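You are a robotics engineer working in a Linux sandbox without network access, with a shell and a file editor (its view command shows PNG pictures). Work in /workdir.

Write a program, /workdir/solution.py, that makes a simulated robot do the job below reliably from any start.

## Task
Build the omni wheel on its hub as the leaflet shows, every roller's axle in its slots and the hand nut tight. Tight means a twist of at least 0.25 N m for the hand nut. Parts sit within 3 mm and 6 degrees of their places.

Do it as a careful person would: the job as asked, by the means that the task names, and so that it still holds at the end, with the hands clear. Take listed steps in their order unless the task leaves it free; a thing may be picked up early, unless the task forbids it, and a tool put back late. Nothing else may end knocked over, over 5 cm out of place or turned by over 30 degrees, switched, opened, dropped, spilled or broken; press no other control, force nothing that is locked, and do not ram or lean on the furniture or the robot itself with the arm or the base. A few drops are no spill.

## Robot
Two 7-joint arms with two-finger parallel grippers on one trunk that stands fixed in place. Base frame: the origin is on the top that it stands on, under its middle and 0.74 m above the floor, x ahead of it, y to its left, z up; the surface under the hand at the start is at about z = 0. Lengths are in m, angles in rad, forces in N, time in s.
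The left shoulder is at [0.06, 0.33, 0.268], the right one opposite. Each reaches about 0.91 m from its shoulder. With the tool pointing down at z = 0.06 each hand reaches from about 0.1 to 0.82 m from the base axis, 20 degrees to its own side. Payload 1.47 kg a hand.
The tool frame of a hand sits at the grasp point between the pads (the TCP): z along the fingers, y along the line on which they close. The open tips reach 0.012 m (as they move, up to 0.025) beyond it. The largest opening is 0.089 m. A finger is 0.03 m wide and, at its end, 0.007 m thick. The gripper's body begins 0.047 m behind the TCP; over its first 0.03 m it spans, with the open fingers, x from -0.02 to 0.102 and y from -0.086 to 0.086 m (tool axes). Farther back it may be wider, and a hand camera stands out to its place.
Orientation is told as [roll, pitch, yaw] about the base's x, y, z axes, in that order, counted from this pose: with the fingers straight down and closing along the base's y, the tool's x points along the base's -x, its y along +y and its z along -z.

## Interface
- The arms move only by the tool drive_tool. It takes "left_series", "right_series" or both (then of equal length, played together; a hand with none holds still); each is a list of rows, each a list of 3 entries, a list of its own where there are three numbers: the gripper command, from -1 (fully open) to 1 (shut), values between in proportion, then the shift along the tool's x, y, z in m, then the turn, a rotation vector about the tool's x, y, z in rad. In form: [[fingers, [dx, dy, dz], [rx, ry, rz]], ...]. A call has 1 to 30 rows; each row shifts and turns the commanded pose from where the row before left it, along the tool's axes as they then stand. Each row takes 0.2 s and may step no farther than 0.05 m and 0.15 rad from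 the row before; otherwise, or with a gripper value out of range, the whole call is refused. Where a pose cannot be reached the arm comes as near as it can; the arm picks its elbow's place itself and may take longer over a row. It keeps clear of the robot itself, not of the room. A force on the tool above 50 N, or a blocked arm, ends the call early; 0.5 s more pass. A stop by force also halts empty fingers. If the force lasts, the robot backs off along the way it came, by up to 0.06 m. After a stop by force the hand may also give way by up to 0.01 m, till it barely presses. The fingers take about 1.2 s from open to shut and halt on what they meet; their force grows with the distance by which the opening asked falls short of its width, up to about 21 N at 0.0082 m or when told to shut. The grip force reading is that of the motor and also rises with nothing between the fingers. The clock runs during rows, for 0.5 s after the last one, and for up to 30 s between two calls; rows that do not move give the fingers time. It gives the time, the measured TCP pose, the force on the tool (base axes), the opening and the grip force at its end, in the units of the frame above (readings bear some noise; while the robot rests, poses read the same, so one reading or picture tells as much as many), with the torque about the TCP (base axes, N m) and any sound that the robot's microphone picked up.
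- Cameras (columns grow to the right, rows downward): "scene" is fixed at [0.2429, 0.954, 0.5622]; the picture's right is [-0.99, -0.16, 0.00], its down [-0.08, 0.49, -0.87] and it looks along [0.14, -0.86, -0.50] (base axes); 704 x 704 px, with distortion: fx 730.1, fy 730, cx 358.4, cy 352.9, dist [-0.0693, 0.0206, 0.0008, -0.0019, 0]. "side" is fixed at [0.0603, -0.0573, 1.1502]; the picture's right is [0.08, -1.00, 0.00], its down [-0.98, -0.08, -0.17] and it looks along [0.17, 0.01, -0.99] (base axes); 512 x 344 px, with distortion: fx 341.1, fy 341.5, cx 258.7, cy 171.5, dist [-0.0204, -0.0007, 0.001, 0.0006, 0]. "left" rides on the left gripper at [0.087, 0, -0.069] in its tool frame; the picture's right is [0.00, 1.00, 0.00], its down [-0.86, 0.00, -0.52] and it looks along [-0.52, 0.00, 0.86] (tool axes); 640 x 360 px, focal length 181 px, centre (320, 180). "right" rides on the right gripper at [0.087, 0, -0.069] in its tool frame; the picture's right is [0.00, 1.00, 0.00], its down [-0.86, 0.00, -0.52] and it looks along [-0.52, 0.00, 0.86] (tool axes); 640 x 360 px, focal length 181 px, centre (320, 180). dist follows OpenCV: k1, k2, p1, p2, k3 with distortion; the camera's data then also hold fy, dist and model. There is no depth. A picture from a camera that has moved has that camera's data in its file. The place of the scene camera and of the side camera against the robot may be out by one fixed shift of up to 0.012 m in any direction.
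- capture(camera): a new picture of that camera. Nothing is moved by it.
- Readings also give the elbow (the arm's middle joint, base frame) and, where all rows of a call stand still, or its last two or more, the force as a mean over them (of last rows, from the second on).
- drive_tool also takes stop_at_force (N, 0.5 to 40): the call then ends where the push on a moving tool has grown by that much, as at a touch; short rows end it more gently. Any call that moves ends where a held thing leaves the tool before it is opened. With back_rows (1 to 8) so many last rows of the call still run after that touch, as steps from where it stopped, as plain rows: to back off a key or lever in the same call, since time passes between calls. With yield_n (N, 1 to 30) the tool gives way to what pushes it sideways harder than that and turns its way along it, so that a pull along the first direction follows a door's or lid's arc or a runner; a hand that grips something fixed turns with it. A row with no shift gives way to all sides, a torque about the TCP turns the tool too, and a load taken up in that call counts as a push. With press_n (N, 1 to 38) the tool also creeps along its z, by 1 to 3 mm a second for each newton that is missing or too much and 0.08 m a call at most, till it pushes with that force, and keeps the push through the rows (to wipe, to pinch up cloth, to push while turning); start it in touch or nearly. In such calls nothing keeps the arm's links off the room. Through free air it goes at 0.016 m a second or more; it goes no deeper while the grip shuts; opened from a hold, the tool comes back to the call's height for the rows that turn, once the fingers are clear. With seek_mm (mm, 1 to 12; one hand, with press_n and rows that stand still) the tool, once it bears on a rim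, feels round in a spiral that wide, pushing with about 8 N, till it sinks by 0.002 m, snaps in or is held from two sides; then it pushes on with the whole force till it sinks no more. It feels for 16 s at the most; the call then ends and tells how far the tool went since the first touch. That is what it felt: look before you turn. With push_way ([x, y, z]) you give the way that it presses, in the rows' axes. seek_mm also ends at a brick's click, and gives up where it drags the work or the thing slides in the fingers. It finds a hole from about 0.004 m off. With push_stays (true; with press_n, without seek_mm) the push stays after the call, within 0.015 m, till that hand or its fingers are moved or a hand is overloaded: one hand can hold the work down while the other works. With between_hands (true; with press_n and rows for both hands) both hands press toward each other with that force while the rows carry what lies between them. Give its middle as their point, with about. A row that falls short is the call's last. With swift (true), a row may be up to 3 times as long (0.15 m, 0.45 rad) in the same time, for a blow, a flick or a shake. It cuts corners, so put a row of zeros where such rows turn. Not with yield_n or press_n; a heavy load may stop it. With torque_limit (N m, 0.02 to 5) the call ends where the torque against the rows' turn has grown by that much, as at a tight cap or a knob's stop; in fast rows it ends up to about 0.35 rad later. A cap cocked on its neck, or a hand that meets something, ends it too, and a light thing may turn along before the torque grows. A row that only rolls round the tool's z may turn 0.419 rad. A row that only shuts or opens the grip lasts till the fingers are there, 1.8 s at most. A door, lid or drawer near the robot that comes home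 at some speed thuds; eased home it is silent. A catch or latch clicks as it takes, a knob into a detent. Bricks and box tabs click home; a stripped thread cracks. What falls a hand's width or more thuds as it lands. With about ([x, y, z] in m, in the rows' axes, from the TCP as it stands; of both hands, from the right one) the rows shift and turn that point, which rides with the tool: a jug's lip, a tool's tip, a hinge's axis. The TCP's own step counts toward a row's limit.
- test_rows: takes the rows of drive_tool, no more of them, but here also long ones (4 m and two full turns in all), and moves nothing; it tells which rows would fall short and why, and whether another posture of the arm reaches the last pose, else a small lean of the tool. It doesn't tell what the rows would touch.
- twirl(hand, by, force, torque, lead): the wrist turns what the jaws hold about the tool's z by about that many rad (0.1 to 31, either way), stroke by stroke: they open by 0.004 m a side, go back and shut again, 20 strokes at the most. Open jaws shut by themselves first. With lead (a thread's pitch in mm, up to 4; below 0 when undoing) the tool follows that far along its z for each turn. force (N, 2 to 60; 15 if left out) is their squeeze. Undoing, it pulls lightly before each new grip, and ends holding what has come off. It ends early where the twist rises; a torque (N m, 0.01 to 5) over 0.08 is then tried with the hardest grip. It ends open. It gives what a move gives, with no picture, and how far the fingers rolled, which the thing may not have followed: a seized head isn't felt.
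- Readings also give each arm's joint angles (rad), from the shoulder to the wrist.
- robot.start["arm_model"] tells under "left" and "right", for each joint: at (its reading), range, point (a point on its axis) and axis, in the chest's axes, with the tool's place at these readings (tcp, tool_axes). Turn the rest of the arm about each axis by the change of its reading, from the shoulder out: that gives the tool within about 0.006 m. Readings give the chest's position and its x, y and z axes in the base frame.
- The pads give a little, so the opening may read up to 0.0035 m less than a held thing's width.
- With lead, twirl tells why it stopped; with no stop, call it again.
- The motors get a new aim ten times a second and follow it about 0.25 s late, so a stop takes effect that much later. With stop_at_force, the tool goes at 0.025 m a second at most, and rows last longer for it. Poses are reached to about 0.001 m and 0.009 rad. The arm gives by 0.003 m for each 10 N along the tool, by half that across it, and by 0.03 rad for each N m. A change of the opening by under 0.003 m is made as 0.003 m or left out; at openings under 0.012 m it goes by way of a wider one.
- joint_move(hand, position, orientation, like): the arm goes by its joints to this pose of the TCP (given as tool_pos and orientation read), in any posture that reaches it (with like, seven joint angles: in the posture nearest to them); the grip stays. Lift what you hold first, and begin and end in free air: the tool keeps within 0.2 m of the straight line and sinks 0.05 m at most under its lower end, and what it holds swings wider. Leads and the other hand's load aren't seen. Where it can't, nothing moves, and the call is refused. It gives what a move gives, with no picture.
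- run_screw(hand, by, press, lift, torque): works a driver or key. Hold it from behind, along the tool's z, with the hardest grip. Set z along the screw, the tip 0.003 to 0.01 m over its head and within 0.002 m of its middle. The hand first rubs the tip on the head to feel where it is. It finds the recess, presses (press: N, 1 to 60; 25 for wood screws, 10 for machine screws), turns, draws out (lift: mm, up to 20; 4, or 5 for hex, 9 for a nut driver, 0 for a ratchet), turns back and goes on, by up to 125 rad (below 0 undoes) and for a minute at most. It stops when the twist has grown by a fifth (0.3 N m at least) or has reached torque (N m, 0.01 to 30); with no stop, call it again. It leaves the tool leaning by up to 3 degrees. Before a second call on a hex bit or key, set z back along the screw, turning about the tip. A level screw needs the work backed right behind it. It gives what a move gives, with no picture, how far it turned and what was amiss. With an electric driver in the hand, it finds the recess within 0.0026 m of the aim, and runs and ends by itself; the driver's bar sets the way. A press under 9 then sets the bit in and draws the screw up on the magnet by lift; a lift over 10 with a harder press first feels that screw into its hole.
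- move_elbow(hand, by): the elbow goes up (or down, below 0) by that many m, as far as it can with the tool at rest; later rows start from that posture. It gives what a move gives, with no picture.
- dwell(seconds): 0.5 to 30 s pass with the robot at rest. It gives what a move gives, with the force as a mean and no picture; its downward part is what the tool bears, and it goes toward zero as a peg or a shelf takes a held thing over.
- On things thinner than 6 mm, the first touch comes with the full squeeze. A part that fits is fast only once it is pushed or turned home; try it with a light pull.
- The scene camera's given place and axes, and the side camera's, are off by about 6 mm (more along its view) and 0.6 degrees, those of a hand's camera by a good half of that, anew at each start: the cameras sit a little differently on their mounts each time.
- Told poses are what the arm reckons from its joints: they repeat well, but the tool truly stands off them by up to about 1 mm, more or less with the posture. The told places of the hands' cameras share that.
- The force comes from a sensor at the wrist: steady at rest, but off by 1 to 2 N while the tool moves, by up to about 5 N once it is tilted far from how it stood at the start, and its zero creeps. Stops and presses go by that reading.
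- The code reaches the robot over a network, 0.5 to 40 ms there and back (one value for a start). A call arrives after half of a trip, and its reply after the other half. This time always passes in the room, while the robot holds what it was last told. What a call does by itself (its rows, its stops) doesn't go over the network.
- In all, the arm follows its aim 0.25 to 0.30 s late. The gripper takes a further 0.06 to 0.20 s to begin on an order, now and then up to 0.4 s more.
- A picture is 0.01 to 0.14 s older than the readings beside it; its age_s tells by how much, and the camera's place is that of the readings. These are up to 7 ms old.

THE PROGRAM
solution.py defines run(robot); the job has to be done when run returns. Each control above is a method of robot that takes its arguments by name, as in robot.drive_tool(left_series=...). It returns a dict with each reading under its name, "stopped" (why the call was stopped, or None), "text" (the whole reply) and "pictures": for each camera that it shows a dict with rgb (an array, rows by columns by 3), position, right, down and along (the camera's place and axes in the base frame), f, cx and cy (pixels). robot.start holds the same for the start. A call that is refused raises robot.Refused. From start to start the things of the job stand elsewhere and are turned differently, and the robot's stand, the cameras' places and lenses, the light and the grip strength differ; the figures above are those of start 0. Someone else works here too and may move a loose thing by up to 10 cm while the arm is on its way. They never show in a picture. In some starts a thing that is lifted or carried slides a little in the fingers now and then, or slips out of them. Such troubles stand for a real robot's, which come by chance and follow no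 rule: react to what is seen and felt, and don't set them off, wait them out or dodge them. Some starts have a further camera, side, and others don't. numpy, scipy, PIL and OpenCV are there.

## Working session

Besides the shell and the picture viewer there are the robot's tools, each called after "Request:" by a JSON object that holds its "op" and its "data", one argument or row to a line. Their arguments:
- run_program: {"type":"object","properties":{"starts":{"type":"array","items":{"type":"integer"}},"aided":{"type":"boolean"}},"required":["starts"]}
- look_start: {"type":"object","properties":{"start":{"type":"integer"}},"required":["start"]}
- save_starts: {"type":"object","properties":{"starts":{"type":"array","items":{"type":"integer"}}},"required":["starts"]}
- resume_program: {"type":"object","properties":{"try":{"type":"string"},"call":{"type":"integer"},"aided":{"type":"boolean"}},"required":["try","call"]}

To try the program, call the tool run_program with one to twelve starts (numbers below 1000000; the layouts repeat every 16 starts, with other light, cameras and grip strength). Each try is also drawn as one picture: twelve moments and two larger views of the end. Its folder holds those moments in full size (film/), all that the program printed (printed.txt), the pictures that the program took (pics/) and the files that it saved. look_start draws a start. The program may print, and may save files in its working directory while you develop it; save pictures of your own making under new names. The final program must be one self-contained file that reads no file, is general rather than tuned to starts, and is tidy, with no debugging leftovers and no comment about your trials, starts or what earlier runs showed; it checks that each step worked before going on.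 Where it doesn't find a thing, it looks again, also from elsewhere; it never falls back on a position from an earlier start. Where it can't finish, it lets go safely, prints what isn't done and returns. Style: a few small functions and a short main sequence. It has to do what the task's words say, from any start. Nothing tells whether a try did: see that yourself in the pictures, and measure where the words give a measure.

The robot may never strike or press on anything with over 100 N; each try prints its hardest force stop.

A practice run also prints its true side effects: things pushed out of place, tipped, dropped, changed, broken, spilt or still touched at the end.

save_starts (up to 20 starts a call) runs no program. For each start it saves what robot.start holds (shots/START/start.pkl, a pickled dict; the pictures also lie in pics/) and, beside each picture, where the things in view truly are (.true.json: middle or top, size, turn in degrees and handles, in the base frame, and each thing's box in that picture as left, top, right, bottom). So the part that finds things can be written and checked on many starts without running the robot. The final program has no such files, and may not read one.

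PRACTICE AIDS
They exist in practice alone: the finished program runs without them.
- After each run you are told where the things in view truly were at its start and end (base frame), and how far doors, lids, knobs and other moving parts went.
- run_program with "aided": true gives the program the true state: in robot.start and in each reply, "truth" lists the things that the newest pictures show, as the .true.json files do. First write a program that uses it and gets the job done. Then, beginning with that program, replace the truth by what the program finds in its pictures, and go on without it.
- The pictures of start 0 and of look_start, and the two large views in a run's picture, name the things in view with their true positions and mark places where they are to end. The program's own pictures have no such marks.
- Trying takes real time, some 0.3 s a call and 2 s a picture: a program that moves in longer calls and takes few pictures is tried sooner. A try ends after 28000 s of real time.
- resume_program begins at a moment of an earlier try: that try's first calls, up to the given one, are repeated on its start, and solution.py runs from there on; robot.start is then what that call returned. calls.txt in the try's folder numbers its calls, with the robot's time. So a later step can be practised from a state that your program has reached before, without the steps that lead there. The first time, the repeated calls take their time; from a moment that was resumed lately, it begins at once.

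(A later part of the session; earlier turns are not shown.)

View /workdir/v/a.png

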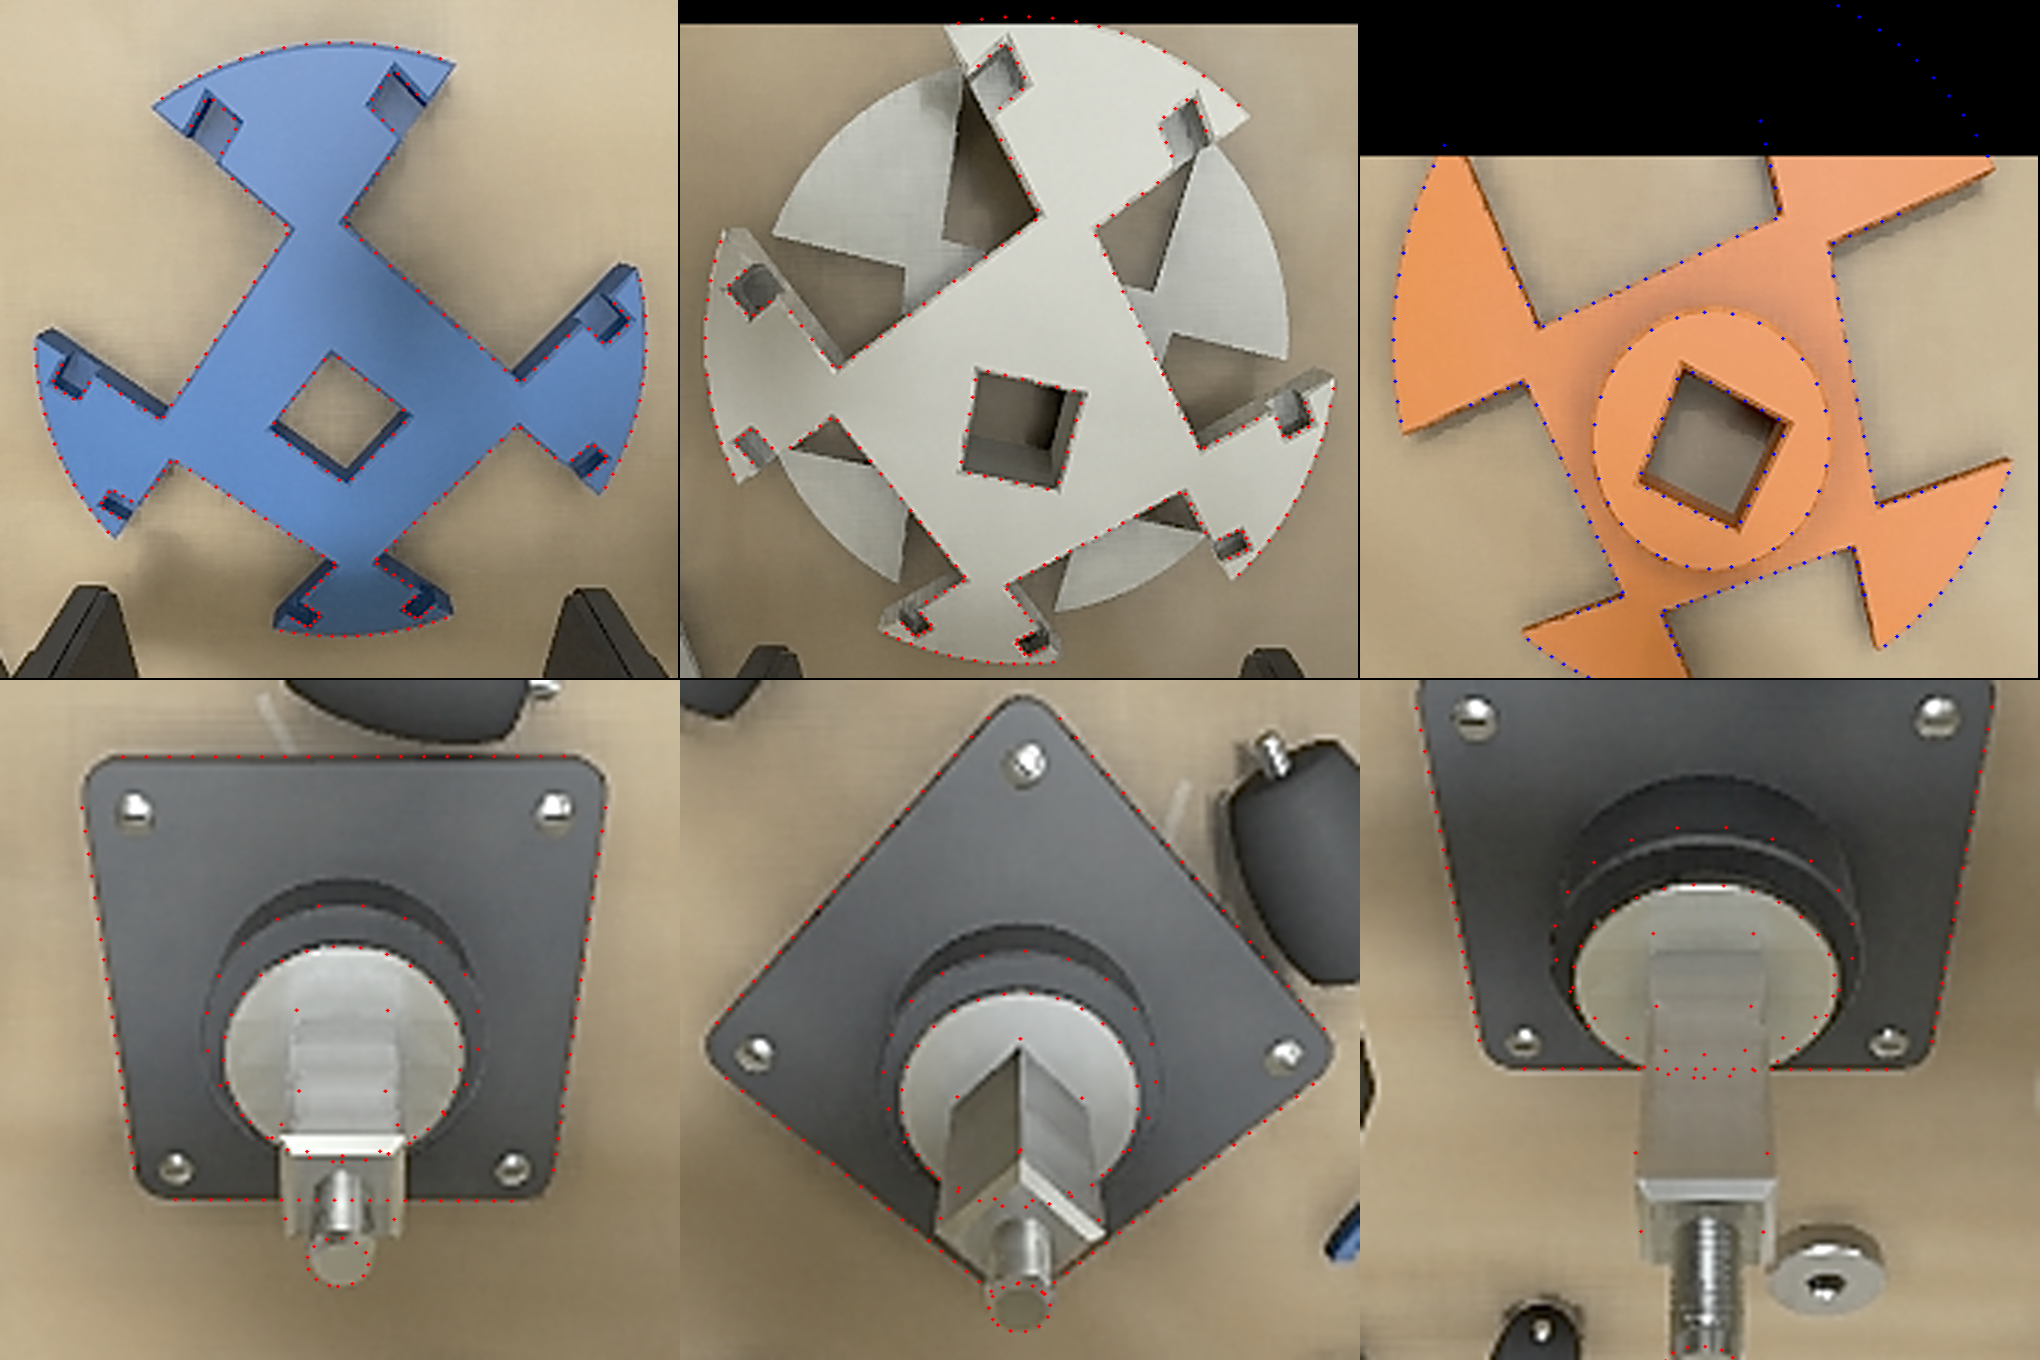

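```bash
cd /workdir
cat > dev/motion.py <<'EOF'
def pose(position, rotation=np.eye(3)):
    T = np.eye(4)
    T[:3, :3], T[:3, 3] = rotation, position
    return T


def turn(vector):
    return Rotation.from_rotvec(vector).as_matrix()


def flat(x, y, z, yaw=0.0):
    return pose([x, y, z], turn([0, 0, yaw]))


def shift(x=0.0, y=0.0, z=0.0):
    return pose([x, y, z])


def spin(x=0.0, y=0.0, z=0.0):
    return pose([0, 0, 0], turn([x, y, z]))


def carry(T, points):
    return np.asarray(points) @ T[:3, :3].T + T[:3, 3]


def wrap(angle, period=2 * np.pi):
    return (angle + period / 2) % period - period / 2


def lean_and_yaw(T):
    """Splits a tool pose into its lean from the vertical (a rotation vector) and its yaw."""
    axis = np.cross(UP, -T[:3, 2])
    lean = axis * np.arccos(np.clip(-T[2, 2], -1, 1)) / max(norm(axis), 1e-9)
    R = turn(-lean) @ T[:3, :3]
    return lean, np.arctan2(-R[1, 0], -R[0, 0])


def row_between(A, B, grip):
    D = inv(A) @ B
    return [grip, D[:3, 3].tolist(), Rotation.from_matrix(D[:3, :3]).as_rotvec().tolist()]


class Arm:
    def __init__(self, robot, side):
        self.robot, self.side = robot, side
        self.sign = 1 if side == 'left' else -1
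        self.base = np.array([0.06, 0.33 * self.sign])
        self.grip = -1.0
        self.mount = np.zeros(6)
        self.read(robot.start)
        self.aim = self.T

    def read(self, reply):
        get = lambda name: reply[f'{self.side}_{name}']
        R = Rotation.from_euler('xyz', get('orientation')).as_matrix()
        self.T = pose(get('tool_pos'), R) @ DOWN
        self.width, self.force, self.joints = get('grip_width'), np.array(get('force')), get('joint angles')
        self.reply = reply
        return reply

    def polar(self, T, wrist=np.pi):
        """Distance and bearing from the arm's base, height, wrist angle and lean."""
        d = T[:2, 3] - self.base
        lean, yaw = lean_and_yaw(T)
        bearing = np.arctan2(d[1], d[0])
        return np.r_[norm(d), bearing, T[2, 3], wrist + wrap(self.sign * (yaw - bearing) - wrist), lean]

    def unpolar(self, q):
        xy = self.base + q[0] * np.array([np.cos(q[1]), np.sin(q[1])])
        return pose([*xy, q[2]], turn(q[4:]) @ turn([0, 0, q[1] + self.sign * q[3]])) @ DOWN

    def sweep(self, goal, start=None):
        a = self.polar(self.aim, self.joints[6] + np.pi) if start is None else self.polar(start)
        b = self.polar(goal)
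        d = b - a
        length = np.hypot(norm(d[[0, 2]]), max(a[0], b[0]) * d[1])
        n = int(max(length / 0.045, (abs(d[1] + self.sign * d[3]) + norm(d[4:])) / 0.14)) + 1
        return [self.unpolar(a + d * k / n) for k in range(1, n + 1)]

    def line(self, goal, step=0.03, start=None):
        start = self.aim if start is None else start
        d = goal[:3, 3] - start[:3, 3]
        r = Rotation.from_matrix(goal[:3, :3] @ start[:3, :3].T).as_rotvec()
        n = int(max(norm(d) / step, norm(r) / 0.14)) + 1
        return [pose(start[:3, 3] + d * k / n, turn(r * k / n) @ start[:3, :3]) for k in range(1, n + 1)]

    def follow(self, path, **options):
        for i in range(0, len(path), 30):
            part = path[i:i + 30]
            rows = [row_between(A, B, self.grip) for A, B in zip([self.aim] + part, part)]
            reply = self.read(self.robot.drive_tool(**{self.side + '_series': rows}, **options))
            self.aim = part[-1]
            if reply['stopped']:
                print('stopped', reply['stopped'])
                self.aim = self.T
                return False
        return True

    def open(self, width):
        self.grip = float(np.clip(1 - 2 * width / 0.0888, -1, 1))
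        self.follow([self.aim])
EOF
cat > dev/head.py <<'EOF'
import cv2
import numpy as np
from numpy.linalg import inv, norm
from scipy.spatial.transform import Rotation

UP = np.array([0.0, 0.0, 1.0])
DOWN = np.diag([-1.0, 1.0, -1.0, 1.0])

EOF
cat > dev/e7.py <<'EOF'
def run(robot):
    import pickle, time, os
    np.set_printoptions(suppress=True, precision=3, linewidth=200)
    arms = [Arm(robot, 'left'), Arm(robot, 'right')]
    shots = []; truth = {}
    def note(r):
        for t in r['truth']: truth[t['name'], tuple(t['centre'])] = t
    note(robot.start)
    tm = dict(pic=0, go=0)
    def snap(a, tag):
        t = time.time(); r = robot.capture(camera=a.side); note(r); tm['pic'] += time.time() - t
        shots.append((tag, a.side, a.T.copy(), r['pictures'][a.side], a.joints))
    def go(a, T):
        t = time.time(); a.follow(a.sweep(T)); tm['go'] += time.time() - t
        e = norm(a.T[:3, 3] - T[:3, 3])
        if e > 0.003: print(a.side, 'short', T[:3, 3], e, a.joints)
    park = lambda a: flat(0.28, 0.58 * a.sign, 0.28, 2.6 * a.sign) @ DOWN
    hub = [t for t in robot.start['truth'] if t['name'] == 'wheel hub'][0]['centre']
    for a in arms: go(a, park(a))
    for a in arms:
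        for x, y in ((0.28, 0.45), (0.47, 0.45), (0.47, 0.15), (0.25, 0.15)):
            go(a, flat(x, y * a.sign, 0.24, np.pi) @ DOWN); snap(a, 'survey')
        for wrist, z in ((0.9, 0.14), (2.4, 0.19), (3.9, 0.14), (5.4, 0.19)):
            q = a.polar(flat(hub[0], hub[1], z) @ DOWN); q[3] = wrist
            go(a, a.unpolar(q) @ shift(-0.03)); snap(a, 'hub')
        go(a, park(a))
    print(tm, a.reply['time'])
    pickle.dump((shots, list(truth.values())), open('shots.pkl', 'wb'))
EOF
cat dev/head.py dev/motion.py dev/e7.py > solution.py
```

```text
(no output)
```

Request:
{"op": "run_program", "data": {
  "starts": [17,19,20,22],
  "aided": true
}}

```text
start 17: the program ran to its end; ended at 64 s after 36 calls; force stops 0; side effects: none; picture: runs/009_start17/film.png
truly, at the start (base frame, m): lower spider middle [0.137, -0.046, 0.005], turned 56.0 degrees; double spider middle [0.435, -0.002, 0.013], turned -55.0 degrees; top spider middle [0.398, 0.209, 0.008], turned -32.0 degrees; wheel roller middle [0.211, -0.264, 0.014], turned 49.0 degrees; wheel roller middle [0.19, -0.346, 0.014], turned 21.0 degrees; wheel roller middle [0.322, -0.614, 0.014], turned -32.0 degrees; wheel roller middle [0.476, -0.454, 0.014], turned -1.0 degrees; wheel roller middle [0.379, -0.258, 0.016], turned -163.0 degrees; wheel roller middle [0.532, -0.381, 0.014], turned 7.0 degrees; wheel roller middle [0.209, -0.18, 0.014], turned 168.0 degrees; wheel roller middle [0.305, -0.33, 0.018], turned -118.0 degrees; thick washer middle [0.541, -0.256, 0.005], turned -179.0 degrees; hand nut middle [0.449, -0.208, 0.009], turned 116.0 degrees; wheel leaflet middle [0.7, -0.11, 0.133], turned -91.0 degrees; wheel hub middle [0.295, -0.15, 0.062],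 turned -90.0 degrees; tennis ball middle [0.178, 0.149, 0.037], turned 63.0 degrees
truly, at the end (base frame, m): lower spider middle [0.137, -0.046, 0.005], turned 56.0 degrees; double spider middle [0.435, -0.002, 0.013], turned -55.0 degrees; top spider middle [0.398, 0.209, 0.008], turned -32.0 degrees; wheel roller middle [0.211, -0.264, 0.014], turned 49.0 degrees; wheel roller middle [0.19, -0.346, 0.014], turned 21.0 degrees; wheel roller middle [0.322, -0.614, 0.014], turned -32.0 degrees; wheel roller middle [0.476, -0.454, 0.014], turned -1.0 degrees; wheel roller middle [0.379, -0.258, 0.016], turned -163.0 degrees; wheel roller middle [0.532, -0.381, 0.014], turned 7.0 degrees; wheel roller middle [0.209, -0.18, 0.014], turned 168.0 degrees; wheel roller middle [0.305, -0.33, 0.018], turned -118.0 degrees; thick washer middle [0.541, -0.256, 0.005], turned -179.0 degrees; hand nut middle [0.449, -0.208, 0.009], turned 116.0 degrees
{'pic': 22.955812215805054, 'go': 69.96653366088867} 63.5

start 19: the program ran to its end; ended at 68 s after 37 calls; force stops 0; side effects: none; picture: runs/009_start19/film.png
truly, at the start (base frame, m): lower spider middle [0.284, 0.453, 0.005], turned -78.0 degrees; double spider middle [0.436, 0.357, 0.013], turned -7.0 degrees; top spider middle [0.481, 0.563, 0.008], turned -4.0 degrees; wheel roller middle [0.237, -0.15, 0.014], turned 64.0 degrees; wheel roller middle [0.132, 0.077, 0.014], turned 34.0 degrees; wheel roller middle [0.144, 0.212, 0.014], turned -137.0 degrees; wheel roller middle [0.541, 0.076, 0.014], turned -36.0 degrees; wheel roller middle [0.165, 0.324, 0.014], turned 6.0 degrees; wheel roller middle [0.432, 0.239, 0.014], turned 34.0 degrees; wheel roller middle [0.311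, 0.151, 0.014], turned 109.0 degrees; wheel roller middle [0.545, -0.027, 0.014], turned -5.0 degrees; thick washer middle [0.523, 0.237, 0.005], turned 83.0 degrees; hand nut middle [0.216, 0.129, 0.009], turned 108.0 degrees; wheel hub middle [0.295, 0.25, 0.062], turned -90.0 degrees; tennis ball middle [0.13, 0.523, 0.037], turned 126.0 degrees; small green dish middle [0.13, 0.523, 0.01], turned -54.0 degrees
truly, at the end (base frame, m): lower spider middle [0.284, 0.453, 0.005], turned -78.0 degrees; double spider middle [0.436, 0.357, 0.013], turned -7.0 degrees; top spider middle [0.481, 0.563, 0.008], turned -4.0 degrees; wheel roller middle [0.237, -0.15, 0.014], turned 64.0 degrees; wheel roller middle [0.132, 0.077, 0.014], turned 34.0 degrees; wheel roller middle [0.144, 0.212, 0.014], turned -137.0 degrees; wheel roller middle [0.541, 0.076, 0.014], turned -36.0 degrees; wheel roller middle [0.165, 0.324, 0.014], turned 6.0 degrees; wheel roller middle [0.432, 0.239, 0.014], turned 34.0 degrees; wheel roller middle [0.311, 0.151, 0.014], turned 109.0 degrees; wheel roller middle [0.545, -0.027, 0.014], turned -5.0 degrees; thick washer middle [0.523, 0.237, 0.005], turned 83.0 degrees; hand nut middle [0.216, 0.129, 0.009], turned 108.0 degrees; wheel hub middle [0.295, 0.25, 0.062], turned -90.0 degrees
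{'pic': 24.418302059173584, 'go': 71.22052121162415} 67.5

start 20: the program ran to its end; ended at 62 s after 36 calls; force stops 0; side effects: none; picture: runs/009_start20/film.png
truly, at the start (base frame, m): lower spider middle [0.182, 0.184, 0.005], turned -142.0 degrees; double spider middle [0.382, 0.226, 0.013], turned -20.0 degrees; top spider middle [0.371, 0.491, 0.008], turned -145.0 degrees; wheel roller middle [0.061, 0.094, 0.014], turned 31.0 degrees; wheel roller middle [0.357, -0.272, 0.022], turned 116.0 degrees; wheel roller middle [0.369, -0.059, 0.016], turned -3.0 degrees; wheel roller middle [0.197, -0.274, 0.014], turned 63.0 degrees; wheel roller middle [0.496, -0.294, 0.014], turned 51.0 degrees; wheel roller middle [0.321, -0.045, 0.014], turned -129.0 degrees; wheel roller middle [0.071, -0.076, 0.014], turned 73.0 degrees; wheel roller middle [0.368, 0.073, 0.014], turned -161.0 degrees; thick washer middle [0.116, 0.017, 0.005], turned 91.0 degrees; hand nut middle [0.453, 0.01, 0.009], turned 26.0 degrees; wheel hub middle [0.245, 0.05, 0.062], turned -90.0 degrees; wheel leaflet middle [0.63, 0.062, 0.133], turned -89.0 degrees; tennis ball middle [0.188, 0.378, 0.037], turned 66.0 degrees
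truly, at the end (base frame, m): lower spider middle [0.182, 0.184, 0.005], turned -142.0 degrees; double spider middle [0.382, 0.226, 0.013], turned -20.0 degrees; top spider middle [0.371, 0.491, 0.008], turned -145.0 degrees; wheel roller middle [0.061, 0.094, 0.014], turned 31.0 degrees; wheel roller middle [0.357, -0.272, 0.022], turned 116.0 degrees; wheel roller middle [0.369, -0.059, 0.016], turned -3.0 degrees; wheel roller middle [0.197, -0.274, 0.014], turned 63.0 degrees; wheel roller middle [0.496, -0.294, 0.014], turned 51.0 degrees; wheel roller middle [0.321, -0.045, 0.014], turned -129.0 degrees; wheel roller middle [0.071, -0.076, 0.014], turned 73.0 degrees; wheel roller middle [0.368, 0.073, 0.014], turned -161.0 degrees; thick washer middle [0.116, 0.017, 0.005], turned 91.0 degrees; hand nut middle [0.453, 0.01, 0.009], turned 26.0 degrees; tennis ball middle [0.188, 0.378, 0.037], turned 66.0 degrees; small green dish middle [0.188, 0.378, 0.01], turned -114.0 degrees
{'pic': 23.92719316482544, 'go': 65.15897846221924} 62.3

start 22: the program ran to its end; ended at 64 s after 36 calls; force stops 0; side effects: none; picture: runs/009_start22/film.png
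truly, at the start (base frame, m): lower spider middle [0.059, 0.147, 0.005], turned 43.0 degrees; double spider middle [0.411, 0.276, 0.013], turned -165.0 degrees; top spider middle [0.372, 0.508, 0.008], turned 164.0 degrees; wheel roller middle [0.175, -0.034, 0.014], turned -6.0 degrees; wheel roller middle [0.467, 0.133, 0.014], turned -153.0 degrees; wheel roller middle [0.303, -0.134, 0.018], turned 77.0 degrees; wheel roller middle [0.263, -0.267, 0.015], turned -32.0 degrees; wheel roller middle [0.447, -0.121, 0.014], turned 71.0 degrees; wheel roller middle [0.357, 0.039, 0.014], turned 137.0 degrees; wheel roller middle [0.487, -0.014, 0.014], turned -37.0 degrees; wheel roller middle [0.152, 0.031, 0.014], turned -96.0 degrees; thick washer middle [0.357, 0.162, 0.005], turned -7.0 degrees; hand nut middle [0.254, 0.019, 0.009], turned -61.0 degrees; wheel leaflet middle [0.648, 0.142, 0.133], turned -86.0 degrees; wheel hub middle [0.245, 0.1, 0.062], turned -90.0 degrees
truly, at the end (base frame, m): lower spider middle [0.059, 0.147, 0.005], turned 43.0 degrees; double spider middle [0.411, 0.276, 0.013], turned -165.0 degrees; top spider middle [0.372, 0.508, 0.008], turned 164.0 degrees; wheel roller middle [0.175, -0.034, 0.014], turned -6.0 degrees; wheel roller middle [0.467, 0.133, 0.014], turned -153.0 degrees; wheel roller middle [0.303, -0.134, 0.018], turned 77.0 degrees; wheel roller middle [0.263, -0.267, 0.015], turned -32.0 degrees; wheel roller middle [0.447, -0.121, 0.014], turned 71.0 degrees; wheel roller middle [0.357, 0.039, 0.014], turned 137.0 degrees; wheel roller middle [0.487, -0.014, 0.014], turned -37.0 degrees; wheel roller middle [0.152, 0.031, 0.014], turned -96.0 degrees; thick washer middle [0.357, 0.162, 0.005], turned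 -7.0 degrees; hand nut middle [0.254, 0.019, 0.009], turned -61.0 degrees; tennis ball middle [0.128, 0.444, 0.037], turned 82.0 degrees; small green dish middle [0.128, 0.444, 0.01], turned -98.0 degrees
{'pic': 24.203532457351685, 'go': 66.0337381362915} 63.9
```

```bash
cd /workdir; ls runs
```

```text
002_start4
003_start0
004_start0
005_start0
006_start0
007_start0
008_start0
009_start17
009_start19
009_start20
009_start22
```

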